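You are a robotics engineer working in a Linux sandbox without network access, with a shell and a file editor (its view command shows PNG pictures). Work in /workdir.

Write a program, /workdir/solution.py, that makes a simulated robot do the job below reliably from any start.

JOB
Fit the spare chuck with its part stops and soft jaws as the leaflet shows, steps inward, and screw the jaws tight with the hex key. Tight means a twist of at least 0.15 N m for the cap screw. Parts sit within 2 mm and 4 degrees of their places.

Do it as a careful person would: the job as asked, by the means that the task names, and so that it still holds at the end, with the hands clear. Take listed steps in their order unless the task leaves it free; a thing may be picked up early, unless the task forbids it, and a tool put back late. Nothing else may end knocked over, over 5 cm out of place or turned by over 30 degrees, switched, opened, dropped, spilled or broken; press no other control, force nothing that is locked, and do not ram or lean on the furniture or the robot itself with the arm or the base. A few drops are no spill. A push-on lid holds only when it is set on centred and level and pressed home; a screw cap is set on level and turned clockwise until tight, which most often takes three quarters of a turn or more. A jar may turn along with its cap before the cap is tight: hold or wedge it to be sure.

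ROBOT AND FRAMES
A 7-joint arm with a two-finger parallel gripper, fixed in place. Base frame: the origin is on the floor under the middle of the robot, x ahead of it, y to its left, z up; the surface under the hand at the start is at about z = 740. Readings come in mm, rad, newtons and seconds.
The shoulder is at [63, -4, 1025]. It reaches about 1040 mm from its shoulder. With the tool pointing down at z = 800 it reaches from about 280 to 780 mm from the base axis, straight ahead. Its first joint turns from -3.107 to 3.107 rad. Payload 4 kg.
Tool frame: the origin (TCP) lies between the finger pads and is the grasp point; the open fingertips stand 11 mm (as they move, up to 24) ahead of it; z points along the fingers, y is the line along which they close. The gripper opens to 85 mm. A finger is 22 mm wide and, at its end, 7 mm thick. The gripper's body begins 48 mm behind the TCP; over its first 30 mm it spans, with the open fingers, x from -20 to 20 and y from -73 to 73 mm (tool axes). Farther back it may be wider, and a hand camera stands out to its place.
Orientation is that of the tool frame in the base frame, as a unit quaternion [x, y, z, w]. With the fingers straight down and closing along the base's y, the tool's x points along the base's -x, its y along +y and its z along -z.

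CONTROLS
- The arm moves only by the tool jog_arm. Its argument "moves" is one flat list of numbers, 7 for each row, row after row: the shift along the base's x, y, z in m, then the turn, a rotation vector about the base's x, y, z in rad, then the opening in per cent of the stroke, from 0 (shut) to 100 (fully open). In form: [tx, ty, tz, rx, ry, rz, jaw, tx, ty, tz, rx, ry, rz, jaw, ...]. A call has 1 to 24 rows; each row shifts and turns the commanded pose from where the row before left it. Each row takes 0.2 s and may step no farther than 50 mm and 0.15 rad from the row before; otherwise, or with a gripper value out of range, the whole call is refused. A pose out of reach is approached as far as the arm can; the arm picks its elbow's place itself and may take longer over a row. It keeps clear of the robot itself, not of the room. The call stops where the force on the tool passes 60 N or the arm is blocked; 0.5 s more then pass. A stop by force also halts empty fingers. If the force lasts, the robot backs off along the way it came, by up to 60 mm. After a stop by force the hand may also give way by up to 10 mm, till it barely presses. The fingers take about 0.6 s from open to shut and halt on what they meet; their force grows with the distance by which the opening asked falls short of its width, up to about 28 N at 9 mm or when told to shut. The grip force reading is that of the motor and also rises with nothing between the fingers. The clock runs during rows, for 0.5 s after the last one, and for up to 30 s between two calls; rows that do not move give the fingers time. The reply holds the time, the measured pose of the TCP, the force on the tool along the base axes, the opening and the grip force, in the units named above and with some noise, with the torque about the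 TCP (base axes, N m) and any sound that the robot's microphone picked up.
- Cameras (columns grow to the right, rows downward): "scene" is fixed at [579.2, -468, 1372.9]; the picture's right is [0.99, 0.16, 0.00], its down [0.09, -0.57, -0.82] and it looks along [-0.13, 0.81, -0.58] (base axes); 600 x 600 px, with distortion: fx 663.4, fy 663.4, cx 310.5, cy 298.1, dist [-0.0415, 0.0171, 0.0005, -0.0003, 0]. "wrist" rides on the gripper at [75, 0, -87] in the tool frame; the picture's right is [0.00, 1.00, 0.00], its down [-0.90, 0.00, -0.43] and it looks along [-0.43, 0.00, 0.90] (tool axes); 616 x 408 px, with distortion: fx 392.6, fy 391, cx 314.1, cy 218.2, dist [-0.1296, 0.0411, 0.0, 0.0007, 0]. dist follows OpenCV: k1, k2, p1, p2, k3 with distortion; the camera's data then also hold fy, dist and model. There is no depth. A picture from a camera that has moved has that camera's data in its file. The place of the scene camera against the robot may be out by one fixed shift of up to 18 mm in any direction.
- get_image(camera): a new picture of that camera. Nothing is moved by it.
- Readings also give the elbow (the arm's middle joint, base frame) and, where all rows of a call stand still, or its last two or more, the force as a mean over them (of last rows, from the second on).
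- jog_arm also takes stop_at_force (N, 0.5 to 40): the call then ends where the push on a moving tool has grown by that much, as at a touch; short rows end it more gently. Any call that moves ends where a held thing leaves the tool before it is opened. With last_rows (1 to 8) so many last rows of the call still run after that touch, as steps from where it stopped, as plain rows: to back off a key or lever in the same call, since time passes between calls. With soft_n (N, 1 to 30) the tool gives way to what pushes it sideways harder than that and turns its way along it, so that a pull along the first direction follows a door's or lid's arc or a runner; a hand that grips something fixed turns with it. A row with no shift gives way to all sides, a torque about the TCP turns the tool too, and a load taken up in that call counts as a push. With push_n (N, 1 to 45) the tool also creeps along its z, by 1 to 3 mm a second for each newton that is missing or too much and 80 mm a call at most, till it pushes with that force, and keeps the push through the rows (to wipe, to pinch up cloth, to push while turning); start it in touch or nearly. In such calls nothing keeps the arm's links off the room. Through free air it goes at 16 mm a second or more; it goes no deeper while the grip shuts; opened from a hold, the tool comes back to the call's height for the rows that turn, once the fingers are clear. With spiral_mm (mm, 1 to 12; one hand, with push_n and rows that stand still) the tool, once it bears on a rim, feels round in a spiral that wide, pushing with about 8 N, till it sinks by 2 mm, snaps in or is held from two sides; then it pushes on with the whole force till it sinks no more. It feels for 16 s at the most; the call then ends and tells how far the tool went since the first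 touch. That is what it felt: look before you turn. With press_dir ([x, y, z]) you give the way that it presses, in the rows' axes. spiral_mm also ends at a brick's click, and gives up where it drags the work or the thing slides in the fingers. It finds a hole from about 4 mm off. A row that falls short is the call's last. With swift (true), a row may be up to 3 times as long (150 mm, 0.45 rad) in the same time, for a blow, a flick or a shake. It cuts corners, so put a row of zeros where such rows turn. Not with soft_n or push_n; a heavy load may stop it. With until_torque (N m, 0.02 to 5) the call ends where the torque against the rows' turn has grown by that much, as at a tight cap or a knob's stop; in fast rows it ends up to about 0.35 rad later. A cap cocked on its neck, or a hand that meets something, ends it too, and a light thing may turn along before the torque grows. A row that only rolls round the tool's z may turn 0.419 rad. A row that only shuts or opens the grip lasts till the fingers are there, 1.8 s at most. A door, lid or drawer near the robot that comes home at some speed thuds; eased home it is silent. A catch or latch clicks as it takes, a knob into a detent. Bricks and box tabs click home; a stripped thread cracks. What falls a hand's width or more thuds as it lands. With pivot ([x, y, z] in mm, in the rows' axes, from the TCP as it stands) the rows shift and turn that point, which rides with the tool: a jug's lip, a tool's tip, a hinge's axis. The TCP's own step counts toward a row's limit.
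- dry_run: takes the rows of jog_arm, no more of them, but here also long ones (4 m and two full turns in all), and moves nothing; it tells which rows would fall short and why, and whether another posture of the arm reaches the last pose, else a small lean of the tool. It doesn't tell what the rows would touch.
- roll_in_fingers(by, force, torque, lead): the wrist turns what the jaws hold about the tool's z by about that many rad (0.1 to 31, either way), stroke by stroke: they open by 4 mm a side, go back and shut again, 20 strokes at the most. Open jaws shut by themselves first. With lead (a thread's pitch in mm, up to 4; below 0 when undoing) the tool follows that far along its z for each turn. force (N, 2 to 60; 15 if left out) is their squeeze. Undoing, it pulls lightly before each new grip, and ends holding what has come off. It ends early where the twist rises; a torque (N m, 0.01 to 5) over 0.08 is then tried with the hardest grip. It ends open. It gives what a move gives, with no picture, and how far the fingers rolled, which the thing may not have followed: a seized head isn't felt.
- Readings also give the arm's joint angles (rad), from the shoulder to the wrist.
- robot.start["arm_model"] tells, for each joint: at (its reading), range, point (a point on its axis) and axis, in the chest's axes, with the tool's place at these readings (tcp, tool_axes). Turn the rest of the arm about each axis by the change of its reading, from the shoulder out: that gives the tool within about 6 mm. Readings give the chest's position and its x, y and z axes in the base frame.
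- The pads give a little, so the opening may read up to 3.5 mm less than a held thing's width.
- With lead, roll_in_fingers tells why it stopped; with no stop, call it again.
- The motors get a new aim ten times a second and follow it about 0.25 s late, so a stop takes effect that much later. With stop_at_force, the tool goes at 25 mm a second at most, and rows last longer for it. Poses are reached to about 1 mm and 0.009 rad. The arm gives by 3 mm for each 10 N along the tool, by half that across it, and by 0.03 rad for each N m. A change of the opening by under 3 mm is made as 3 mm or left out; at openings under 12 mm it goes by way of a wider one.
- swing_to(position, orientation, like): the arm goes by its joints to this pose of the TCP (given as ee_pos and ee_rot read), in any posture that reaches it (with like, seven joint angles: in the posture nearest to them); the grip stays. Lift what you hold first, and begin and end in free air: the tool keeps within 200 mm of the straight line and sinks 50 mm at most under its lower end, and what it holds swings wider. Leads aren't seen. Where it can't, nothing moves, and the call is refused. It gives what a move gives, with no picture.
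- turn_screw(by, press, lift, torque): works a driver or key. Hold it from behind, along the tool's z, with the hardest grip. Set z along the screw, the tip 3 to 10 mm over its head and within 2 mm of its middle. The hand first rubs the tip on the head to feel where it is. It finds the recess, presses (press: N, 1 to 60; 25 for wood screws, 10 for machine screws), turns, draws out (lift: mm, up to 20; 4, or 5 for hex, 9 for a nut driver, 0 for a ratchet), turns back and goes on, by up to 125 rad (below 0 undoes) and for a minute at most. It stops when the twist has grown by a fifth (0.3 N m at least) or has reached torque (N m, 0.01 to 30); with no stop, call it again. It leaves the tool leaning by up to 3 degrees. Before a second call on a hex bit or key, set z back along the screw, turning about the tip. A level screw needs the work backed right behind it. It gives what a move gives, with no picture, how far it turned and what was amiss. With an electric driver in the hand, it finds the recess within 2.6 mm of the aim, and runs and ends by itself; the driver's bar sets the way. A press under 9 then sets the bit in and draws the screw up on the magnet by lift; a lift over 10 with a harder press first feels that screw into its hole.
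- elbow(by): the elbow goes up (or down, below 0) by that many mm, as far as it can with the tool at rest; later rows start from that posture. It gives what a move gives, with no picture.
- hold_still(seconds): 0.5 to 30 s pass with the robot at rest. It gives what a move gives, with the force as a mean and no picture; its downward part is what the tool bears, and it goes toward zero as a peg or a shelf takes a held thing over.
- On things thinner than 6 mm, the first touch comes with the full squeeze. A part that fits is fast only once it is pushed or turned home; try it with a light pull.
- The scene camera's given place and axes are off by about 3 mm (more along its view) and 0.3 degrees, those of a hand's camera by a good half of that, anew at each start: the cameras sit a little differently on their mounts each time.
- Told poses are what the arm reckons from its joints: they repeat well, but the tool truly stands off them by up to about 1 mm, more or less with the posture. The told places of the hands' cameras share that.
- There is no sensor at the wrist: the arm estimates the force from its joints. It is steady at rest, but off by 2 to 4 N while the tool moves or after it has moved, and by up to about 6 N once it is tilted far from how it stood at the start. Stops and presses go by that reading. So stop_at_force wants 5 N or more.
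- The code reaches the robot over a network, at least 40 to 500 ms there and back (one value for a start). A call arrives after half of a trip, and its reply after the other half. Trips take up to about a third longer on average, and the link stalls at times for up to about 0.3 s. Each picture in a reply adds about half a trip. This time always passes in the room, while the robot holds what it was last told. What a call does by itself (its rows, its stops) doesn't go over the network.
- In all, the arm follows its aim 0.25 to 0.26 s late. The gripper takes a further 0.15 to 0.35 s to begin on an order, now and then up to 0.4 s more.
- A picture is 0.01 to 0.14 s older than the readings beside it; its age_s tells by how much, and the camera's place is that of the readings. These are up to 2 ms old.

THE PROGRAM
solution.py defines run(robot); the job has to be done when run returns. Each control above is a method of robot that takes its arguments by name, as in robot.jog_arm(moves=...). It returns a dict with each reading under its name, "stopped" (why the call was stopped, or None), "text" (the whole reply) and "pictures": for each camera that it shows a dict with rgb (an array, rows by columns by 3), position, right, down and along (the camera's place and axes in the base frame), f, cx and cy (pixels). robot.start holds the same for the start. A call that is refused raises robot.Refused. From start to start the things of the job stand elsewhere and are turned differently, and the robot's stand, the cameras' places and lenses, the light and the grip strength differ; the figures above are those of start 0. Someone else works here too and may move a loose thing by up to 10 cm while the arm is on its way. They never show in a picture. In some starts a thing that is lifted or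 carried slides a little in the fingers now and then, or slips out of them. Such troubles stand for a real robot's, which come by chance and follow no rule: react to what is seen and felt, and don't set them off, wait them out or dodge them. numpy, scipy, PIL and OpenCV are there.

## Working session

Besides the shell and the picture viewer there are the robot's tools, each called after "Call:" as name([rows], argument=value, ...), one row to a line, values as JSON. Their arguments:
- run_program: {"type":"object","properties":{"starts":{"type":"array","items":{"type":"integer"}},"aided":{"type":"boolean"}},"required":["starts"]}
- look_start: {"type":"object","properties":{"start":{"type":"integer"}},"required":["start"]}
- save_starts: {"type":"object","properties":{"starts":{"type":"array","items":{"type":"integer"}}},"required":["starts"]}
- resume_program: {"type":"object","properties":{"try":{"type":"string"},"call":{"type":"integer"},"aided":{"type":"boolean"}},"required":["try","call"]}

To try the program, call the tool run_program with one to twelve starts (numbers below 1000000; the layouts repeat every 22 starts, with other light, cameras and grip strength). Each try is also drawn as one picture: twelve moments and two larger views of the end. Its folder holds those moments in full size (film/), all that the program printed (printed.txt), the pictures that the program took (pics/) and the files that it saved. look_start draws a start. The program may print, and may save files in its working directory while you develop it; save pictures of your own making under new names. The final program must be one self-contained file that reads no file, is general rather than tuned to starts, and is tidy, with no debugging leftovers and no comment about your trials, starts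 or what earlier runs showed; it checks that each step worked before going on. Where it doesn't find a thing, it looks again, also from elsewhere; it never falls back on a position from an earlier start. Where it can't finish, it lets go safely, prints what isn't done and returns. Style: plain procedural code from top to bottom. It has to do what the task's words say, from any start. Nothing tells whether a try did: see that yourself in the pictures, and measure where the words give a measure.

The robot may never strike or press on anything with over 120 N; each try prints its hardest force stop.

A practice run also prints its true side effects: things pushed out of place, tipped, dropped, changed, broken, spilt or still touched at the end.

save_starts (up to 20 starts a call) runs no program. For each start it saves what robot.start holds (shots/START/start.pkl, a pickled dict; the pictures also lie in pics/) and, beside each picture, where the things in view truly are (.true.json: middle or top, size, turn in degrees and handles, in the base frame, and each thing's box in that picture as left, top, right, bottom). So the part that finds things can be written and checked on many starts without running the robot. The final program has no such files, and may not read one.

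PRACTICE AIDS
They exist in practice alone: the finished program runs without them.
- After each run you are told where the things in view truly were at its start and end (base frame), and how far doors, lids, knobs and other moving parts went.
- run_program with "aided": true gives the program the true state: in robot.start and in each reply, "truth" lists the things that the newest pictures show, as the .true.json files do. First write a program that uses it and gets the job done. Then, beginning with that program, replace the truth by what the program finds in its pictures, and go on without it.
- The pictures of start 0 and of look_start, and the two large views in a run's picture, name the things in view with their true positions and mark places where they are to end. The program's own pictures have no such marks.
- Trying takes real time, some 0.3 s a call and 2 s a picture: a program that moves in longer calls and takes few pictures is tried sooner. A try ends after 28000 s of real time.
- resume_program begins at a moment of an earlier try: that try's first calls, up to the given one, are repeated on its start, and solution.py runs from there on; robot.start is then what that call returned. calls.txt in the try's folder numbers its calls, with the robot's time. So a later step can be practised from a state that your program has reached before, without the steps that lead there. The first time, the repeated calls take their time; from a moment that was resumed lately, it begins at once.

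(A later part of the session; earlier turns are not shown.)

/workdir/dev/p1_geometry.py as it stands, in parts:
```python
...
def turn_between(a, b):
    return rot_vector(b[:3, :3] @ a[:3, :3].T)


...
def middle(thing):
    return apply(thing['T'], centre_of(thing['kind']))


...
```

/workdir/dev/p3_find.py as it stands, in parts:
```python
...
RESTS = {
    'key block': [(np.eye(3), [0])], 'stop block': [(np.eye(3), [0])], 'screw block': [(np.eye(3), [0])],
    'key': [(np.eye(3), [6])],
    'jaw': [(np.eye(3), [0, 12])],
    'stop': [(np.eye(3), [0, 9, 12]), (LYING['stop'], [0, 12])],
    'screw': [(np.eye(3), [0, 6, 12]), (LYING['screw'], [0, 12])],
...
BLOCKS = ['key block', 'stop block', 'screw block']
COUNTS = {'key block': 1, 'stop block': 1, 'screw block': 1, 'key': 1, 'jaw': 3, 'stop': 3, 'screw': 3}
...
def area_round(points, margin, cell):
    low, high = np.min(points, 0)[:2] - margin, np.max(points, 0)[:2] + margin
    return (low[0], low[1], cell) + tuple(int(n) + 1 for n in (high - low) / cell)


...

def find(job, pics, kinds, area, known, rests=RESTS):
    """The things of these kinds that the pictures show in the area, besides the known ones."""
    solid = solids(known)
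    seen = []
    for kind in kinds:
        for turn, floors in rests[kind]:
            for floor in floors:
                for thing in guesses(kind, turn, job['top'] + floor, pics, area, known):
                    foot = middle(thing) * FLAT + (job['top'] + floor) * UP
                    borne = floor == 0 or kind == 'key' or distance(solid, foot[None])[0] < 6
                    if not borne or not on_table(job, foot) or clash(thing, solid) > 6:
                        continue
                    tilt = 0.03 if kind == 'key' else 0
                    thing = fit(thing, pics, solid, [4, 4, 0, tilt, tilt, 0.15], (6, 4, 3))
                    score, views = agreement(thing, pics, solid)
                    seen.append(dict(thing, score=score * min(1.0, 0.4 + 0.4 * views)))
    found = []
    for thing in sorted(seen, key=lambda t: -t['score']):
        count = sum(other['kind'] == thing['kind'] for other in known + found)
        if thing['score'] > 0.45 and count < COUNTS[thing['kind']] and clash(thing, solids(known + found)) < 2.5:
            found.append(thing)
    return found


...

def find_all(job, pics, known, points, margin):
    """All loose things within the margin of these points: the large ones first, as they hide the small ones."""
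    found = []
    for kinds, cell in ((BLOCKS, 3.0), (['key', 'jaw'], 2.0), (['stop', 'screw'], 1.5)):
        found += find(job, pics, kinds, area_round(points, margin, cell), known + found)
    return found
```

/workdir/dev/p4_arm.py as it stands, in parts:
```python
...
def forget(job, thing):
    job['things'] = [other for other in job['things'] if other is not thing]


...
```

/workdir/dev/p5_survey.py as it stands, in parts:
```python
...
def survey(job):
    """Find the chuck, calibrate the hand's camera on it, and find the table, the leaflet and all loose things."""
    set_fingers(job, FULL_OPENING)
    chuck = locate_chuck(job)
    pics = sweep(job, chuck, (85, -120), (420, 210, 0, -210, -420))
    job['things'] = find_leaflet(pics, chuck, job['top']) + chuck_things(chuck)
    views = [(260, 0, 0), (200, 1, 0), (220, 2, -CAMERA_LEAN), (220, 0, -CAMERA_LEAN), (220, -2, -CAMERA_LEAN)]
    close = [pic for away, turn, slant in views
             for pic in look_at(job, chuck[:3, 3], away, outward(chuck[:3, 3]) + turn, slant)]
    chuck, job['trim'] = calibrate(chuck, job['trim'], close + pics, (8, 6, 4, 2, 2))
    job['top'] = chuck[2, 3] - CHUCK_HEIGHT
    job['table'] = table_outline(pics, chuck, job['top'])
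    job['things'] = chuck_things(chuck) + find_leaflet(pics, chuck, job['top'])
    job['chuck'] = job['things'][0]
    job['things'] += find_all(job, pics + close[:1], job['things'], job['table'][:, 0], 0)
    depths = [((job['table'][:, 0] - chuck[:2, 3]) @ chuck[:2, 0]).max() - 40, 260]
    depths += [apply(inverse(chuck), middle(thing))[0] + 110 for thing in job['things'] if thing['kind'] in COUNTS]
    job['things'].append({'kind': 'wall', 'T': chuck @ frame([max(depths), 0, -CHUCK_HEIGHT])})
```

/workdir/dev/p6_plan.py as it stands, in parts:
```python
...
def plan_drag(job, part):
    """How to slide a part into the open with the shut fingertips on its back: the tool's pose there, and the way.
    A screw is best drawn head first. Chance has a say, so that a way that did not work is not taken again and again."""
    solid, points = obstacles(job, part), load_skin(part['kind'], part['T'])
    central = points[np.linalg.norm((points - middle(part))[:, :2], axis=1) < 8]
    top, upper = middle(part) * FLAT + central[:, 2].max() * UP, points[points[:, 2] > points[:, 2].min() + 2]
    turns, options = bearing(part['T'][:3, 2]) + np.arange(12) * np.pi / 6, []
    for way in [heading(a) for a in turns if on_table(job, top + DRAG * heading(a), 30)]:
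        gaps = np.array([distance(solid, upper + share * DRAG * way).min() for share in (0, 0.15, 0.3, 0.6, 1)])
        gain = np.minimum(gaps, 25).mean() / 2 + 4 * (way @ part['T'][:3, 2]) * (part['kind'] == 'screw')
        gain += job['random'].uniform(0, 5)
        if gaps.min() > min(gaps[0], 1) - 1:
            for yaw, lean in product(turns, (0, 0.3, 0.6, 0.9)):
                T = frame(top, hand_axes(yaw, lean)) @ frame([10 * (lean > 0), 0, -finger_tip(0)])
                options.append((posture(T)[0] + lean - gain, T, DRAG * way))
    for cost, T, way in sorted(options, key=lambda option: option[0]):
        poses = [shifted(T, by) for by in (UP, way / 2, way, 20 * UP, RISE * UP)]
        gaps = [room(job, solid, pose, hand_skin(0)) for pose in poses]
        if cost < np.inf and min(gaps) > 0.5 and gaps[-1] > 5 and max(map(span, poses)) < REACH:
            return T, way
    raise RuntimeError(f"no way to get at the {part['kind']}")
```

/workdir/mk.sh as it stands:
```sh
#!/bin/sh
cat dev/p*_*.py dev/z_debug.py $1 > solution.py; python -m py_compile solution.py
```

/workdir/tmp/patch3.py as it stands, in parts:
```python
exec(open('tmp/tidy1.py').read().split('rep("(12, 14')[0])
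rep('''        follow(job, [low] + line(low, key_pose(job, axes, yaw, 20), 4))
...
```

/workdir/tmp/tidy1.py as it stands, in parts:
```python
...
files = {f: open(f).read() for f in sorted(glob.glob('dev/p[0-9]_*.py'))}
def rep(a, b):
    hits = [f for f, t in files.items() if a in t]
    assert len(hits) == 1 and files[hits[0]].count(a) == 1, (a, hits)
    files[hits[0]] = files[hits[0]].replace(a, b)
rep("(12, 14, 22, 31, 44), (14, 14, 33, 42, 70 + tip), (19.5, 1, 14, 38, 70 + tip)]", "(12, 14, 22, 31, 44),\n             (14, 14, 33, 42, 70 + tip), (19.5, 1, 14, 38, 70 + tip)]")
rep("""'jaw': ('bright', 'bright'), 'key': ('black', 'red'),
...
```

```bash
cd /workdir && cat dev/p7_handle.py dev/z_debug.py
```

```text
# ---------------------------------------------------------------- measuring from close by

def of_kind(job, kind):
    return [thing for thing in job['things'] if thing['kind'] == kind]


def on_chuck(thing):
    return bool(thing.get('seat')) and thing['seat']['anchor']['kind'] == 'chuck'


def judged(thing, pics, solid):
    score, views = agreement(thing, pics, solid, even=thing['kind'] in BLOCKS)
    return dict(thing, score=score, views=views)


def absent(seen, least=0.35):
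    return seen['views'] > 0.3 and seen['score'] < least


def refit_anchor(job, anchor, pics):
    """The chuck or a block as these pictures show it, which takes out the arm's own error in that posture."""
    if anchor['kind'] == 'table':
        return dict(anchor, score=0, views=0)
    solid = solids([thing for thing in job['things'] if thing is not anchor and thing['kind'] != 'master jaw'])
    spread = [1, 1, 0.5, 0, 0, 0.002] if anchor['kind'] == 'chuck' else [2, 2, 0.3, 0, 0, 0.02]
    seen = judged(fit(anchor, pics, solid, spread, (6, 4, 3)), pics, solid)
    log('  anchor', anchor['kind'], seen['T'][:3, 3] - anchor['T'][:3, 3], round(seen['score'], 2), round(seen['views'], 2))
    return seen if seen['score'] > 0.4 and seen['views'] > 0.15 else dict(seen, T=anchor['T'])


def refit(job, thing, pics):
    """The thing as these pictures show it near its known pose, with a score and the number of views."""
    solid, seat = obstacles(job, thing), thing.get('seat')
    if seat and seat['anchor']['kind'] in BLOCKS:
        motion = refit_anchor(job, seat['anchor'], pics)['T'] @ inverse(seat['anchor']['T'])
        thing, tilt = dict(thing, T=motion @ thing['T']), 1.5 / seat['depth']
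        pivot = frame(apply(thing['T'], seat['depth'] / 2 * UP))
        return judged(fit(thing, pics, solid, [0.4, 0.4, 0, tilt, tilt, 0.1], (12, 8, 5, 3), pivot), pics, solid)
    if on_chuck(thing) and thing['kind'] == 'screw':
        # An empty counterbore looks like a head that is flush with the jaw, so the two are weighed against each other.
        seen, flush = (judged(fit(dict(thing, T=T), pics, solid, [0.5, 0.5, 0.3, 0, 0, 0], (4, 3)), pics, solid)
                       for T in (thing['T'], shifted(thing['T'], -10 * UP)))
        return dict(seen, score=0.4 + seen['score'] - max(flush['score'], 0.25))
    if on_chuck(thing):
        return judged(fit(thing, pics, solid, [1.5, 1.5, 1.5, 0.02, 0.02, 0.03], (6, 4, 3)), pics, solid)
    if thing.get('fallen'):
        return judged(fit(thing, pics, solid, [1, 1, 0, 0, 0, 0.03], (4, 3)), pics, solid)
    return judged(fit(thing, pics, solid, [3, 3, 0, 0, 0, 0.1], (8, 5, 3)), pics, solid)


def check_grip(job, pics, stuck=False, rim=None):
    """Measure how the held thing lies between the fingers, as it may have slid down or swung there.
    If its tip stands on a rim, that height tells the slide, and the picture has only to tell the swing."""
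    held, tool, solid = job['held'], tool_pose(job), obstacles(job)
    pads = frame(apply(held['T'], held['point']), hand_axes(bearing(tool[:3, 1]) + np.pi / 2))
    slides, play = ((0, 3, 6, 10), 2) if rim is None else ([held['T'][2, 3] - rim], 0.3)
    angles = (0, 0.07, -0.07, 0.14, -0.14, 0.22, -0.22, 0.3, -0.3) if stuck or held['kind'] == 'key' else (0,)
    tries = []
    for slide, swing in [(slide, swing) for swing in angles for slide in slides]:
        start = dict(held, T=pads @ frame([0, 0, slide], rot_y(swing)) @ inverse(pads) @ held['T'])
        seen = fit(start, pics, solid, [0.6, 0.3, play, 0.005, 0.025, 0], (8, 5, 3), pads)
        change = inverse(pads) @ seen['T'] @ inverse(held['T']) @ pads
        doubt = 0.1 * ramp(abs(change[2, 3] - slides[0]), 0.5, 2) + 0.15 * ramp(abs(change[0, 2]), 0.01, 0.06)
        tries.append((agreement(seen, pics, solid, even=True)[0] - doubt, seen['T']))
        if tries[-1][0] > 0.78:
            break
    score, T = max(tries, key=lambda option: option[0])
    log('  grip', len(tries), (inverse(pads) @ T @ inverse(held['T']) @ pads)[:3, 3], np.degrees(turn_between(inverse(pads) @ held['T'], inverse(pads) @ T))[1].round(1), 'tip', T[:3, 3] - held['T'][:3, 3], np.round(agreement(held, pics, solid), 2), round(score, 2))
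    note('grip', job, pics, rim=rim)
    if score > 0.3:
        held.update(T=T, grip=inverse(tool) @ T)
    log('   ', tell(held))


# ---------------------------------------------------------------- picking and placing

def take(job, move):
    """Look at the part on the way in, grip it and lift it."""
    part, hold, stance = move['part'], move['hold'], move['take']
    goal = stance['T']
    job['failed'].append(goal)
    set_fingers(job, stance['opening'])
    travel(job, backed(goal, STANDOFF))
    for away, least in ((18, 0.35), (0, 0.1)):
        pics = [look(job)]
        seen = refit(job, part, pics)
        log('  seen', seen['T'][:3, 3] - part['T'][:3, 3], round(seen['views'], 2), tell(seen))
        note('take', job, pics, part=part)
        if absent(seen, least) and not part.get('fallen'):
            raise RuntimeError(f"the {part['kind']} is not where it was")
        if seen['views'] > 0.2 and not absent(seen):
            goal, part['T'] = seen['T'] @ inverse(part['T']) @ goal, seen['T']
        if feel(job, backed(goal, away), step=5 if away else 3) > 3:
            raise RuntimeError('the fingers met something')
    set_fingers(job, 0.0)
    width = job['reading']['gripper_width']
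    if not -3.5 < width - hold['width'] < 2:
        job['duds'].append(middle(part))
        raise RuntimeError(f"the {part['kind']} was not caught")
    job['failed'].pop()
    missed = inverse(tool_pose(job)) @ goal
    grip = frame(missed[:3, 3] * [1, 0, 1], rot_y(rot_vector(missed[:3, :3])[1])) @ hold['grip']
    part.update(grip=grip, point=hold['point'], width=width, seat=None)
    job['held'] = part
    jog(job, shifted(job['aim'], stance['rise'] * UP), 8)


def sink(job, release, depth):
    """Lower what is held to the pose release, trying round about if it meets a rim. Tells whether it got there."""
    held, slack = job['held'], min(depth / 2, 5) if depth else 5
    asides = [0] + [0.9 * heading(a) for a in (0, 2.1, 4.2)] + [1.7 * heading(a) for a in range(1, 7)]
    for k, aside in enumerate(asides):
        goal = shifted(release, aside) @ inverse(held['grip'])
        jog(job, shifted(goal, (depth + 5) * UP), 5)
        feel(job, shifted(goal, -1.5 * UP), force=8.0, step=2.5)
        log('  sunk', k, held['T'][:3, 3] - release[:3, 3])
        if held['T'][2, 3] - release[2, 3] > slack and k % 4 == 0:
            rim = release[2, 3] + depth
            check_grip(job, [look(job)], True, rim if depth > 10 and -2 < held['T'][2, 3] - rim < 12 else None)
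        if held['T'][2, 3] - release[2, 3] < slack:
            return True
        jog(job, shifted(job['aim'], 4 * UP), 5)
    return False


def let_go(job, opening):
    job['held'] = None
    set_fingers(job, opening)
    jog(job, backed(job['aim'], 20), 5)
    jog(job, backed(job['aim'], STANDOFF - 20))


def put(job, move):
    """Carry the held part over its seat, aim it by a picture, set it in, let go and see that it stays."""
    part, seat, stance = move['part'], move['seat'], move['put']
    place = inverse(seat['anchor']['T']) @ stance['T'] @ move['hold']['grip']
    travel(job, shifted(stance['T'], stance['rise'] * UP))
    for _ in range(2):
        pics = [look(job)]
        check_grip(job, pics)
        anchor = refit_anchor(job, seat['anchor'], pics)
        if anchor['kind'] in BLOCKS and absent(anchor):
            forget(job, seat['anchor'])
            raise RuntimeError(f"the {anchor['kind']} is not where it was")
        release = anchor['T'] @ place
        jog(job, shifted(release, (seat['depth'] + 16) * UP) @ inverse(part['grip']))
        if sink(job, release, seat['depth']):
            break
        jog(job, shifted(release, stance['rise'] * UP) @ inverse(part['grip']), 10)
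    else:
        job['failed'].append(stance['T'])
        raise RuntimeError(f"the {part['kind']} does not go in")
    let_go(job, stance['opening'])
    if part.get('fallen') and seat['anchor'] is TABLE:
        forget(job, part)
        return search(job, middle(part))
    part.update(T=seat_pose(seat), seat=seat, fallen=False)
    pics = [look(job)]
    seen = refit(job, part, pics)
    log('  placed', seen['T'][:3, 3] - part['T'][:3, 3], round(seen['views'], 2), tell(seen))
    note('placed', job, pics, part=part)
    if absent(seen):
        raise RuntimeError(f"the {part['kind']} did not stay in its place")


def put_down(job):
    """Set down what the hand holds: in a hole or as it rests best, or else on the table just as it is held."""
    held = job['held']
    for count in range(4):
        solid = obstacles(job)
        moves = [dict(plan_move(job, solid, held, seat, [], {}), bonus=10 + 5 * seat_pose(seat)[2, 2])
                 for seat in (stopovers(job, solid, held) if count < 3 else [])]
        moves += [dict(plan_move(job, solid, held, seat, [], {}), bonus=0)
                  for seat in table_seats(job, solid, held, [held['T'][:3, :3]])]
        move = min(moves, key=lambda m: m['cost'] - m['bonus'], default={'cost': np.inf})
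        if move['cost'] == np.inf:
            return
        held['fallen'] = held.get('fallen') or not move['bonus']
        try:
            log('PUT DOWN', desc(move))
            return put(job, move)
        except RuntimeError as trouble:
            log('PRINT in put_down', trouble)
            if not job['held']:
                return
            back_off(job)


def drag_out(job, part):
    """Slide a part that the fingers cannot get round out of its corner, and look where it has got to."""
    T, way = plan_drag(job, part)
    log('DRAG', tell(part), T[:3, 3], T[:3, 2], way)
    set_fingers(job, 0.0)
    travel(job, shifted(T, RISE * UP))
    feel(job, shifted(T, -4 * UP))
    follow(job, [job['aim']] * 3 + line(job['aim'], shifted(job['aim'], way), 3), push_n=6, press_dir=[0, 0, -1])
    back_off(job)
    forget(job, part)
    search(job, middle(part) + way)


def advance(job, parts, seats, choices):
    """Make one move toward having the parts on the seats, and tell whether it brought one there.
    The seat None stands for the hand. A part in a tight spot is first lifted out with any grip at all, or slid out."""
    move = plan_next(job, parts, seats, choices)
    milestone(job)
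    if move['cost'] == np.inf and job['held'] is None:
        lifts = [plan_move(job, obstacles(job, part), part, None, tight_holds(part['kind']), {}) for part in parts]
        lift = min(lifts, key=lambda m: m['cost'])
        if lift['cost'] == np.inf:
            drag_out(job, parts[0])
            return False
        log('LIFT', desc(lift))
        take(job, lift)
        move = plan_next(job, [job['held']], seats, choices)
    if move['cost'] == np.inf:
        put_down(job)
        return False
    log('MOVE', desc(move))
    if job['held'] is None:
        take(job, move)
    if move['seat'] is not None:
        put(job, move)
    return any(move['seat'] is seat for seat in seats)


# ---------------------------------------------------------------- keeping track, and troubles

# From where a spot is looked at: the turn round it and the slant.
THREE_SIDES = [(-1.8, -0.35), (0, 0), (1.8, -0.35)]
FIVE_SIDES = [(-2.1, -0.43), (-0.7, -0.43), (0, 0.15), (0.7, -0.43), (2.1, -0.43)]


def lodge(job, thing):
    """Note whether a thing sits properly on one of the chuck's seats or stands in a block's hole."""
    kind, thing['seat'] = thing['kind'], None
    for seat in job['seats'].get(kind, []):
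        there = dict(thing, T=seat_pose(seat))
        shift, turn = np.abs(middle(thing) - middle(there)), np.abs(turn_between(thing['T'], there['T']))
        play, turn = (1.5, turn) if kind == 'jaw' else (3, turn[:2])
        if max(shift[:2]) < 2 and shift[2] < play and max(turn) < 0.07:
            thing.update(there, seat=seat)
    for block, hole, depth in holes(job, kind):
        if np.linalg.norm(thing['T'][:3, 3] - hole) < 5 and thing['T'][2, 2] > 0.95:
            thing['T'] = shifted(thing['T'], (hole - thing['T'][:3, 3]) * UP)
            thing['seat'] = make_seat(block, thing['T'], depth)


def empty_seats(job, kind):
    return [seat for seat in job['seats'][kind] if not any(part.get('seat') is seat for part in of_kind(job, kind))]


def missing(job):
    return [kind for kind, count in COUNTS.items() if len(of_kind(job, kind)) < count]


def circle(job, spot, away, sides):
    set_fingers(job, FULL_OPENING)
    return [pic for turn, slant in sides for pic in look_at(job, spot, away, outward(spot) + turn, slant)]


def restock(job, pics):
    """Check the known things and the empty seats against these pictures, and strike out what is gone."""
    note('restock', job, pics)
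    for thing in job['things']:
        if thing['kind'] in COUNTS and not thing.get('fallen') and not (on_chuck(thing) and thing['seat'].get('sunk')):
            seen = refit(job, thing, pics)
            if seen['views'] > 0.5 and seen['score'] < 0.45:
                log('  gone', tell(seen))
                forget(job, thing)
            elif seen['views'] > 0.9:
                if on_chuck(thing): log('  seated', middle(seen) - middle(thing), np.degrees(turn_between(thing['T'], seen['T'])), round(seen['views'], 1), tell(seen))
                was_seated, thing['T'] = on_chuck(thing), seen['T']
                lodge(job, thing)
                thing['fallen'] = was_seated and not on_chuck(thing)
    for kind in job['seats']:
        for seat in empty_seats(job, kind) if kind != 'screw' or not empty_seats(job, 'jaw') else []:
            seen = refit(job, {'kind': kind, 'T': seat_pose(seat), 'seat': seat}, pics)
            lodge(job, seen)
            if kind in missing(job) and seen['views'] > 0.9 and seen['score'] > 0.55 and seen['seat'] is seat:
                log('  found on seat', tell(seen))
                job['things'].append(seen)


def candidates(job, pics, spot, margin):
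    """The poses round the spot at which the pictures may show a missing part or the key, the likeliest first."""
    kinds = [kind for kind in missing(job) if kind not in BLOCKS and pics]
    usual = find(job, pics, kinds, area_round([spot], margin + 40, 1.5), job['things'])
    return ranked(job, usual + [thing for kind in kinds for thing in tumbles(job, kind, pics, spot, margin)], pics)


def examine(job, spot):
    """A list with the missing thing that close pictures of the spot suit best, however it lies."""
    pics = circle(job, spot, 220, FIVE_SIDES)
    likely = [turned for thing in candidates(job, pics, spot, 20)[:1] for turned in flipped(thing)]
    found = ranked(job, likely, pics)[:1]
    for thing in found:
        lowest = apply(thing['T'], all_corners(thing['kind']))[:, 2].min()
        thing['T'] = shifted(thing['T'], max(job['top'] - lowest, 0) * UP)
        lodge(job, thing)
        thing['fallen'] = not thing['seat']
        empty_grips = sum(np.linalg.norm(middle(thing) - p) < 12 for p in job['duds'])
        thing['score'] += 0.15 * bool(thing['seat']) - 0.08 * empty_grips
        log('  examined', tell(thing), bool(thing['seat']))
    note('examine', job, pics, found=found)
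    return found


def adopt(job, found, least):
    """Add the things with more than this score to the known ones, as far as such things are missing."""
    for thing in sorted(found, key=lambda thing: -thing['score']):
        taken = any(np.linalg.norm(middle(thing) - middle(other)) < 8 for other in job['things'])
        if thing['score'] > least and thing['kind'] in missing(job) and not taken:
            log('  found', tell(thing))
            job['things'].append(thing)


def search(job, first):
    """Take stock round that spot, and then farther and farther away from it as long as something is missing."""
    grid = [(0, 0)] + [(x, y) for x in (-110, 110, 320) for y in range(-550, 551, 220)]
    tiles = [apply(job['chuck']['T'], [x, y, 20 - CHUCK_HEIGHT]) for x, y in grid]
    tiles = [p for p in tiles if on_table(job, p, -60) and np.linalg.norm((p - SHOULDER)[:2]) < 900]
    visited, found = [], []
    for spot in [first] + sorted(tiles, key=lambda p: np.linalg.norm(p - first)):
        pics = circle(job, spot, 330, THREE_SIDES)
        restock(job, pics)
        if pics and set(missing(job)) & set(BLOCKS):
            job['things'] += find(job, pics, BLOCKS, area_round([spot], 250, 3.0), job['things'])
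        most = len(visited) + 2 + len(missing(job))
        for guess in candidates(job, pics, spot, 150):
            fresh = all(np.linalg.norm(middle(guess) - p) > 20 for p in visited + [middle(thing) for thing in found])
            if guess['score'] > 0.45 and guess['kind'] in missing(job) and fresh and len(visited) < most:
                log('  guess', tell(guess))
                visited.append(middle(guess))
                found += examine(job, middle(guess))
                adopt(job, found, 0.74)
        if not missing(job):
            return
    adopt(job, found, 0.58)


def back_off(job):
    """Take the hand out from among the things, along its fingers or upward."""
    here = job['aim'] = tool_pose(job)
    solid, points = obstacles(job), hand_skin(round(job['reading']['gripper_width']))
    ways = [60 * UP] if job['held'] else [-60 * here[:3, 2], 60 * UP]
    gaps = [room(job, solid, shifted(here, way / 3), points) - 50 * (span(shifted(here, way)) > REACH) for way in ways]
    feel(job, shifted(here, ways[np.argmax(gaps)]), force=25, step=5)
    job['aim'] = tool_pose(job)


def free_hand(job):
    """Get the hand empty and clear of the things."""
    if job['held']:
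        back_off(job)
        put_down(job)
    job['held'] = None
    set_fingers(job, min(max(job['opening'], job['reading']['gripper_width'] + 8), FULL_OPENING))
    back_off(job)


def recover(job):
    """After a trouble: look afresh at the things round that place, and seek what has fallen or is missing."""
    spot = apply(tool_pose(job), [0, 0, 50]) * FLAT + (job['top'] + 20) * UP
    milestone(job)
    free_hand(job)
    job['things'] = [thing for thing in job['things'] if not thing.get('fallen')]
    search(job, spot)


def persist(job, step, *arguments):
    """Do a step, and after a trouble look again and start it anew."""
    vain_searches = 0
    for count in range(16):
        try:
            if count:
                recover(job)
                vain_searches += bool(missing(job))
            return step(job, *arguments)
        except (RuntimeError, job['robot'].Refused) as trouble:
            print(f'trouble: {trouble}')
        if vain_searches == 3:
            raise RuntimeError('a lost thing was not found again')
    raise RuntimeError('too many troubles')


# ================================================================ development harness (not in the final program)
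import builtins, pickle, time, types, traceback
np.set_printoptions(suppress=True, linewidth=250, precision=2)
REC = {'n': 0, 'pic': 0, 'truth': {}}
def log(*a): builtins.print(*a, file=open('log.txt', 'a'))
def print(*a): builtins.print(*a); log('PRINT', *a)
def wrap_robot(robot):
    def make(name):
        def call(**k):
            REC['n'] += 1
            short = {a: (f'{len(v)//7} rows' if a == 'moves' else np.round(v, 2).tolist() if isinstance(v, list) else v) for a, v in k.items() if a not in ('orientation', 'like')}
            try: r = getattr(robot, name)(**k)
            except robot.Refused as e:
                log(f"#{REC['n']} {name} {short} like {np.round(k.get('like', []), 2)} REFUSED {e}"); pickle.dump((name, k, str(e)), open('record.pkl', 'ab')); raise
            pickle.dump((name, k, r), open('record.pkl', 'ab'))
            if name == 'get_image':
                REC['truth'] = r.get('truth') or []; log(f"#{REC['n']} picture {REC['pic']}"); REC['pic'] += 1
            elif name != 'hold_still' or k['seconds'] > 0.5:
                extra = {a: r[a] for a in ('stopped', 'heard', 'turned', 'the tool went since the first touch', 'mean force') if r.get(a) is not None and (a != 'mean force' or 'stop_at_force' in k or 'push_n' in k or name == 'hold_still')}
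                log(f"#{REC['n']} t{r['t']} {name} {short} -> {r['ee_pos']} w{r['gripper_width']} F{r['force']} T{r['torque']} q{np.round(r['joint angles'], 2).tolist()}", extra or '')
            return r
        return call
    pickle.dump(('start', {}, robot.start), open('record.pkl', 'wb'))
    return types.SimpleNamespace(start=robot.start, Refused=robot.Refused, **{n: make(n) for n in ('jog_arm', 'swing_to', 'get_image', 'hold_still', 'turn_screw', 'dry_run', 'elbow', 'roll_in_fingers')})
TRUE_NAME = {'stop': 'part stop', 'screw': 'cap screw', 'jaw': 'soft jaw', 'key': 'hex key'}
def tell(t):
    m = middle(t); T = t['T']
    c = [u for u in REC['truth'] if u['name'] == TRUE_NAME.get(t['kind'], t['kind']) and np.linalg.norm(m - u['centre']) < 25]
    tr = min(c, key=lambda u: np.linalg.norm(m - u['centre'])) if c else None
    return f"{t['kind']} mid {m} yaw {np.degrees(bearing(T[:3, 0])):.1f} tilt {np.degrees(np.arccos(np.clip(T[2, 2], -1, 1))):.1f} score {t.get('score', 0):.2f}" + (f" TRUE {tr['centre']} yaw {tr['yaw']} tilt {tr['tilt']} z {tr['foot_top_z']}" if tr else '')
def desc(m):
    g=m['hold']['grip']; o=f"{m['part']['kind']:5s} r{np.linalg.norm((m['part']['T'][:3,3]-SHOULDER)[:2]):.0f} cost {m['cost']:.1f} w{m['hold']['width']} hc{m['hold']['cost']}"
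    for e in ('take','put'):
        T=m[e]['T']; o+=f" | {e} c{m[e]['cost']:.1f} lean {np.degrees(np.arccos(-T[2,2])):.0f} open {m[e]['opening']} span {span(T):.0f}"
    return o+' -> '+(m['seat']['anchor']['kind'] if m['seat'] else 'hand')
def milestone(job):
    log('MILESTONE', REC['n']); pickle.dump({k: v for k, v in job.items() if k not in ('robot', 'reading')}, open(f"job_{REC['n']}.pkl", 'wb'))
def note(what, job, pics, **more):
    state = {k: v for k, v in job.items() if k != 'robot'}
    state['reading'] = {k: v for k, v in job['reading'].items() if k not in ('pictures', 'text')}
    pickle.dump((what, REC['pic'] - len(pics), len(pics), state, more), open('notes.pkl', 'ab'))
def restore(robot, f):
    job = pickle.load(open(f, 'rb')); job.update(robot=robot, reading=robot.start); job.setdefault('aim', tool_pose(job)); REC['n'] = int(f.split('_')[-1][:-4]); return job

def tr(job, what='', when=True):
    if not when or not job['seats']: return
    if what == 'end':
        look_at(job, job['chuck']['T'][:3, 3], 330, outward(job['chuck']['T'][:3, 3]))
    else:
        look(job)
    s = [u for u in REC['truth'] if u['name'] == 'cap screw' and (what == 'end' or np.linalg.norm(np.array(u['centre'][:2]) - job['aim'][:2, 3]) < 25)]
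    log('   TRUE', what, [(u['centre'], u['yaw']) for u in s])
```

```bash
cd /workdir && cp -r dev tmp/dev_old6 && head -c 900 tmp/tidy1.py && cat > tmp/p46.py <<'EOF'
exec(open('tmp/tidy1.py').read().split('rep("(12, 14')[0])
rep('''def find(job, pics, kinds, area, known, rests=RESTS):
    """The things of these kinds that the pictures show in the area, besides the known ones."""''',
'''def find(job, pics, kinds, area, known, least=0.45):
    """The things of these kinds that the pictures show in the area with more than that score, besides the known."""''')
rep("for turn, floors in rests[kind]:", "for turn, floors in RESTS[kind]:")
rep("if thing['score'] > 0.45 and count < COUNTS", "if thing['score'] > least and count < COUNTS")
rep('''    """All loose things within the margin of these points: the large ones first, as they hide the small ones."""
    found = []
    for kinds, cell in ((BLOCKS, 3.0), (['key', 'jaw'], 2.0), (['stop', 'screw'], 1.5)):
        found += find(job, pics, kinds, area_round(points, margin, cell), known + found)''',
'''    """All loose things on the table. The large ones come first, as they hide the small ones,
    and the black ones have to be plain to see, as a shadow may look like one."""
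    found = []
    for kinds, cell, least in ((BLOCKS, 3.0, 0.45), (['key', 'jaw'], 2.0, 0.45), (['stop', 'screw'], 1.5, 0.68)):
        found += find(job, pics, kinds, area_round(job['table'][:, 0], 0, cell), job['things'] + found, least)''')
rep("def find_all(job, pics, known, points, margin):", "def find_all(job, pics):")
rep("find_all(job, pics + close[:1], job['things'], job['table'][:, 0], 0)", "find_all(job, pics + close[:1])")
rep('''            return T, way
    raise RuntimeError(f"no way''', '''            return T, way
    job['duds'].append(middle(part))
    forget(job, part)
    raise RuntimeError(f"no way''')
rep('''        shift, turn = np.abs(middle(thing) - middle(there)), np.abs(turn_between(thing['T'], there['T']))
        play, turn = (1.5, turn) if kind == 'jaw' else (3, turn[:2])
        if max(shift[:2]) < 2 and shift[2] < play and max(turn) < 0.07:''',
'''        shift, turn = middle(thing) - middle(there), np.abs(turn_between(thing['T'], there['T']))
        play, turn = (1.5, turn) if kind == 'jaw' else (3, turn[:2])
        if np.abs(shift[:2]).max() < 2 and -3 < shift[2] < play and max(turn) < 0.07:''')
for f, s in files.items(): open(f, 'w').write(s)
EOF
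python tmp/p46.py; grep -n "find_all\|rests" dev/p*; ./mk.sh
```

```text
import glob
files = {f: open(f).read() for f in sorted(glob.glob('dev/p[0-9]_*.py'))}
def rep(a, b):
    hits = [f for f, t in files.items() if a in t]
    assert len(hits) == 1 and files[hits[0]].count(a) == 1, (a, hits)
    files[hits[0]] = files[hits[0]].replace(a, b)
rep("(12, 14, 22, 31, 44), (14, 14, 33, 42, 70 + tip), (19.5, 1, 14, 38, 70 + tip)]", "(12, 14, 22, 31, 44),\n             (14, 14, 33, 42, 70 + tip), (19.5, 1, 14, 38, 70 + tip)]")
rep("""'jaw': ('bright', 'bright'), 'key': ('black', 'red'),
           'key block'""", """'jaw': ('bright', 'bright'),
           'key': ('black', 'red'), 'key block'""")
rep("""    field, filled = plan_maps(pics, area, points[:, 2].mean() if lying else points[:, 2].max(), COLOURS[kind][-1], known)
""", """    height = points[:, 2].mean() if lying else points[:, 2].max()
    field, filled = plan_maps(pics, area, height, COLOURS[kind][-1], kndev/p3_find.py:157:def find_all(job, pics):
dev/p5_survey.py:69:    job['things'] += find_all(job, pics + close[:1])
dev/p6_plan.py:105:    """A place for a thing: it is let go at the pose release, after sinking that deep, and then rests at the pose."""
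dev/p7_handle.py:169:    """Set down what the hand holds: in a hole or as it rests best, or else on the table just as it is held."""
```

```bash
cd /workdir && grep -nE "MOVE|LIFT|DRAG|PUT DOWN|PRINT|examined|gone|twists|drawn|  off|MILESTONE" runs/045_start118/log.txt | cut -c1-230 | tail -n +20 | head -150
```

```text
274:MILESTONE 255
275:MOVE jaw   r557 cost 0.1 w26 hc0 | take c0.0 lean 0 open 40 span 559 | put c0.1 lean 0 open 40 span 508 -> chuck
302:MILESTONE 278
303:MOVE jaw   r357 cost 0.4 w26 hc0 | take c0.3 lean 0 open 40 span 363 | put c0.1 lean 0 open 40 span 510 -> chuck
331:MILESTONE 302
332:MOVE jaw   r783 cost 2.8 w56 hc2.0 | take c0.5 lean 15 open 70 span 701 | put c0.3 lean 15 open 70 span 586 -> chuck
373:MILESTONE 335
374:MOVE screw r484 cost 3.7 w13 hc0.7 | take c0.0 lean 5 open 27 span 499 | put c3.0 lean 90 open 27 span 418 -> chuck
406:MILESTONE 363
407:MOVE screw r544 cost 4.1 w13 hc0.7 | take c0.0 lean 5 open 27 span 562 | put c3.4 lean 90 open 27 span 606 -> chuck
441:MILESTONE 393
442:MOVE screw r435 cost 8.1 w44 hc3.7 | take c1.5 lean 1 open 58 span 425 | put c0.1 lean 1 open 58 span 597 -> table
471:MILESTONE 419
472:MOVE screw r589 cost 2.7 w13 hc0.7 | take c1.6 lean 55 open 27 span 672 | put c0.4 lean 30 open 27 span 462 -> chuck
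525:MILESTONE 461
526:MOVE key   r651 cost 0.1 w70 hc0 | take c0.1 lean 1 open 84 span 656 | put c0.1 lean 1 open 84 span 656 -> hand
539:MILESTONE 471
553:  off [-0.09 -0.3  -6.27] None
555:  drawn 14.1 from -5.1 [0.4, 0.6, 0.4]
569:  off [-0.26 -0.44 -6.74] None
571:  drawn 10.6 from -2.0 [0.0, 1.5, -0.5]
585:  off [-0.42  0.23 -1.69] None
587:  drawn 12.6 from -0.7 [-0.5, 1.0, -1.6]
601:  off [-0.52 -0.83 -1.45] None
603:  drawn 14.1 from -0.3 [-1.9, 1.0, -0.2]
617:  off [-1.12 -0.29 -1.62] None
619:  drawn 12.8 from -0.7 [-0.6, 0.6, -0.9]
633:  off [-0.13  0.88 -6.52] None
635:  drawn 9.9 from -1.6 [0.3, 1.7, -0.2]
649:  off [-0.96 -0.1  -1.73] None
651:  drawn 12.9 from -0.5 [-0.3, 1.3, -1.2]
665:  off [ 0.59 -4.05 -1.15] None
666:PRINT trouble: the key ran off the screw
667:MILESTONE 550
669:PUT DOWN key   r571 cost 0.0 w69.5 hc0 | take c0.0 lean 1 open 83.5 span 656 | put c0.0 lean 1 open 83.5 span 656 -> key block
702:MILESTONE 573
703:MOVE key   r650 cost 0.0 w70 hc0 | take c0.0 lean 0 open 84 span 659 | put c0.0 lean 0 open 84 span 659 -> hand
716:MILESTONE 583
719:PRINT trouble: the key slipped
720:MILESTONE 585
784:  examined key mid [504.28 164.74 774.17] yaw 60.7 tilt 125.9 score 0.85 TRUE [504.0, 165.0, 774.0] yaw 61.0 tilt 126 z [740.0, 809.0] False
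786:MILESTONE 639
787:MOVE jaw   r571 cost 0.8 w26 hc0 | take c0.5 lean 15 open 40 span 503 | put c0.2 lean 15 open 40 span 502 -> chuck
800:PRINT trouble: the jaw slipped
801:MILESTONE 651
881:  examined key mid [504.09 164.7  774.18] yaw 60.7 tilt 125.9 score 0.84 TRUE [504.0, 165.0, 774.0] yaw 61.0 tilt 126 z [740.0, 809.0] False
883:MILESTONE 714
884:MOVE jaw   r572 cost 0.6 w26 hc0 | take c0.4 lean 14 open 40 span 507 | put c0.2 lean 15 open 40 span 502 -> chuck
895:PRINT trouble: the jaw slipped
896:MILESTONE 724
989:  examined key mid [504.17 164.58 773.9 ] yaw 60.7 tilt 125.9 score 0.85 TRUE [504.0, 165.0, 774.0] yaw 61.0 tilt 126 z [740.0, 809.0] False
991:MILESTONE 796
992:MOVE jaw   r572 cost 0.6 w26 hc0 | take c0.4 lean 14 open 40 span 506 | put c0.2 lean 15 open 40 span 502 -> chuck
1003:PRINT trouble: the jaw slipped
1004:MILESTONE 806
1084:  examined key mid [504.1  164.64 774.  ] yaw -119.3 tilt 125.9 score 0.84 TRUE [504.0, 165.0, 774.0] yaw 61.0 tilt 126 z [740.0, 809.0] False
1086:MILESTONE 869
1087:MOVE jaw   r572 cost 0.6 w26 hc0 | take c0.4 lean 14 open 40 span 507 | put c0.2 lean 15 open 40 span 502 -> chuck
1098:PRINT trouble: the jaw slipped
1099:MILESTONE 879
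1179:  examined key mid [504.08 164.66 774.3 ] yaw -119.3 tilt 125.9 score 0.84 TRUE [504.0, 165.0, 774.0] yaw 61.0 tilt 126 z [740.0, 809.0] False
1181:MILESTONE 942
1182:MOVE key   r499 cost 6.1 w70 hc1.5 | take c1.5 lean 36 open 78 span 373 | put c3.1 lean 90 open 84 span 624 -> key block
1261:PRINT trouble: the key block is not where it was
1262:MILESTONE 1003
1264:PUT DOWN key   r649 cost 2.2 w70.0 hc0 | take c2.2 lean 69 open 84.0 span 649 | put c2.2 lean 69 open 84.0 span 649 -> screw block
1392:PRINT in put_down the key does not go in
1394:PUT DOWN key   r525 cost 3.5 w70.0 hc0 | take c3.5 lean 87 open 84.0 span 598 | put c3.5 lean 87 open 84.0 span 598 -> screw block
1398:PRINT in put_down the key slipped
1480:  examined key mid [602.53 -81.25 747.65] yaw -109.5 tilt 89.7 score 0.99 TRUE [602.0, -81.0, 748.0] yaw -110.0 tilt 90 z [740.0, 756.0] False
1482:MILESTONE 1189
1483:MOVE jaw   r572 cost 0.6 w26 hc0 | take c0.4 lean 14 open 40 span 507 | put c0.2 lean 15 open 40 span 502 -> chuck
1495:PRINT trouble: the jaw slipped
1496:MILESTONE 1200
1637:  examined key mid [602.38 -81.3  747.78] yaw -109.5 tilt 89.9 score 0.99 TRUE [602.0, -81.0, 748.0] yaw -110.0 tilt 90 z [740.0, 756.0] False
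1639:MILESTONE 1339
1640:MOVE jaw   r572 cost 0.6 w26 hc0 | take c0.4 lean 14 open 40 span 507 | put c0.2 lean 15 open 40 span 502 -> chuck
1652:PRINT trouble: the jaw slipped
1653:MILESTONE 1350
1795:  examined key mid [602.66 -81.18 747.7 ] yaw 70.5 tilt 89.6 score 0.98 TRUE [602.0, -81.0, 748.0] yaw -110.0 tilt 90 z [740.0, 756.0] False
1797:MILESTONE 1489
1798:MOVE jaw   r571 cost 0.6 w26 hc0 | take c0.4 lean 14 open 40 span 507 | put c0.2 lean 15 open 40 span 502 -> chuck
1810:PRINT trouble: the arm stopped: stopped in row 5: the force on the tool passed its limit at 60 N (the readings are from after the stop); the commanded pose is now the measured one
1811:MILESTONE 1500
1813:PUT DOWN jaw   r566 cost 0.1 w26.0 hc0 | take c0.1 lean 15 open 40.0 span 560 | put c0.1 lean 15 open 40.0 span 560 -> table
1815:PRINT in put_down the jaw slipped
1957:  examined key mid [602.61 -81.24 747.81] yaw 70.5 tilt 89.9 score 0.99 TRUE [602.0, -81.0, 748.0] yaw -110.0 tilt 90 z [740.0, 756.0] False
1959:MILESTONE 1641
1960:MOVE jaw   r570 cost 0.8 w26 hc0.5 | take c0.2 lean 1 open 40 span 586 | put c0.1 lean 0 open 40 span 587 -> chuck
1973:PRINT trouble: the jaw slipped
1974:MILESTONE 1653
2116:  examined key mid [602.62 -81.27 747.91] yaw 70.5 tilt 90.1 score 1.00 TRUE [602.0, -81.0, 748.0] yaw -110.0 tilt 90 z [740.0, 756.0] False
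2118:MILESTONE 1792
2119:MOVE jaw   r570 cost 0.5 w26 hc0 | take c0.4 lean 1 open 40 span 584 | put c0.1 lean 0 open 40 span 586 -> chuck
2132:PRINT trouble: the jaw slipped
2133:MILESTONE 1804
2266:  examined key mid [602.66 -81.28 747.63] yaw -109.5 tilt 89.5 score 0.99 TRUE [602.0, -81.0, 748.0] yaw -110.0 tilt 90 z [740.0, 756.0] False
2268:MILESTONE 1932
2269:MOVE jaw   r570 cost 0.7 w26 hc0 | take c0.6 lean 1 open 40 span 585 | put c0.1 lean 0 open 40 span 586 -> chuck
2281:PRINT trouble: the jaw slipped
2282:MILESTONE 1943
2416:  examined key mid [602.52 -81.25 747.77] yaw -109.5 tilt 89.8 score 1.00 TRUE [602.0, -81.0, 748.0] yaw -110.0 tilt 90 z [740.0, 756.0] False
2418:MILESTONE 2071
2419:MOVE key   r595 cost 4.1 w70 hc1.5 | take c0.4 lean 15 open 84 span 439 | put c2.2 lean 75 open 84 span 449 -> key block
2454:MILESTONE 2101
2455:MOVE key   r641 cost 0.0 w70 hc0 | take c0.0 lean 0 open 84 span 650 | put c0.0 lean 0 open 84 span 650 -> hand
2470:MILESTONE 2113
2483:  off [ 0.66 -0.12 -5.56] stopped in row 14: the torque grew by the amount asked; the commanded pose is now the measured one
2490:  twists [0.11, -0.08, 0.59, 0.78, 0.87] -0.14
2494:  drawn 16.1 from -1.6 [-0.4, 2.2, -0.4]
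2495:PRINT a screw is tight, at 1.01 N m
2498:MILESTONE 2132
2510:  off [ 0.04 -0.03 -6.17] None
2512:  drawn 9.4 from -1.2 [0.0, 2.0, -0.2]
2526:  off [ 0.28 -0.02 -6.45] None
2528:  drawn 10.6 from -1.8 [0.0, 1.2, 0.2]
2542:  off [ 0.18  0.04 -6.53] None
2544:  drawn 10.5 from -1.6 [0.4, 2.2, 0.5]
2551:PRINT trouble: the key has shifted in the fingers
2552:MILESTONE 2165
2554:PUT DOWN key   r493 cost 0.0 w70.0 hc0 | take c0.0 lean 1 open 84.0 span 657 | put c0.0 lean 1 open 84.0 span 657 -> key block
2588:MILESTONE 2190
2589:MOVE key   r641 cost 0.0 w70 hc0 | take c0.0 lean 0 open 84 span 650 | put c0.0 lean 0 open 84 span 650 -> hand
2602:MILESTONE 2200
2614:  off [ 0.4  -0.08 -2.43] None
2616:  drawn 14.5 from -1.2 [0.4, 2.9, -0.9]
2630:  off [-0.14  0.38 -2.53] None
2632:  drawn 14.6 from -0.5 [-0.5, 3.8, 0.2]
2646:  off [ 1.35 -0.36 -1.43] None
2648:  drawn 14.2 from -0.3 [-1.1, 2.5, 0.7]
2662:  off [ 0.22 -0.15 -6.7 ] None
2664:  drawn 10.3 from -1.8 [-0.2, 2.7, -0.3]
2677:  off [ 0.55  0.51 -6.4 ] stopped in row 22: the torque grew by the amount asked; the commanded pose is now the measured one
2687:  twists [0.25, 0.57, 0.81, 0.83, 0.71, 0.87, 0.86, 1.03] 0.01
2691:  drawn 15.0 from -1.0 [-0.4, 2.6, -0.6]
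2692:PRINT a screw is tight, at 1.02 N m
2695:MILESTONE 2260
2709:  off [ 0.11  0.37 -3.31] None
2711:  drawn 14.4 from -2.1 [-0.7, 1.4, 0.0]
2725:  off [ 0.75 -0.09 -1.91] None
2727:  drawn 14.0 from -0.9 [-0.1, 2.1, -0.7]
2741:  off [-0.02  1.36 -2.94] None
2743:  drawn 13.0 from -1.6 [-0.4, 2.7, -0.5]
2757:  off [-0.22  0.72 -2.85] stopped in row 13: the torque grew by the amount asked; the commanded pose is now the measured one
2767:  twists [0.19, -0.04, -0.1, 0.12, 0.03, 0.05, 0.26, -0.02] 0.05
2769:  drawn 18.5 from -1.6 [0.3, 3.2, -0.5]
2782:  off [-0.18  1.   -6.41] None
2784:  drawn 11.8 from -2.5 [-1.1, 4.1, -0.6]
2798:  off [ 0.28 -0.28 -6.61] None
2800:  drawn 11.3 from -2.1 [-0.9, 3.0, -2.1]
```

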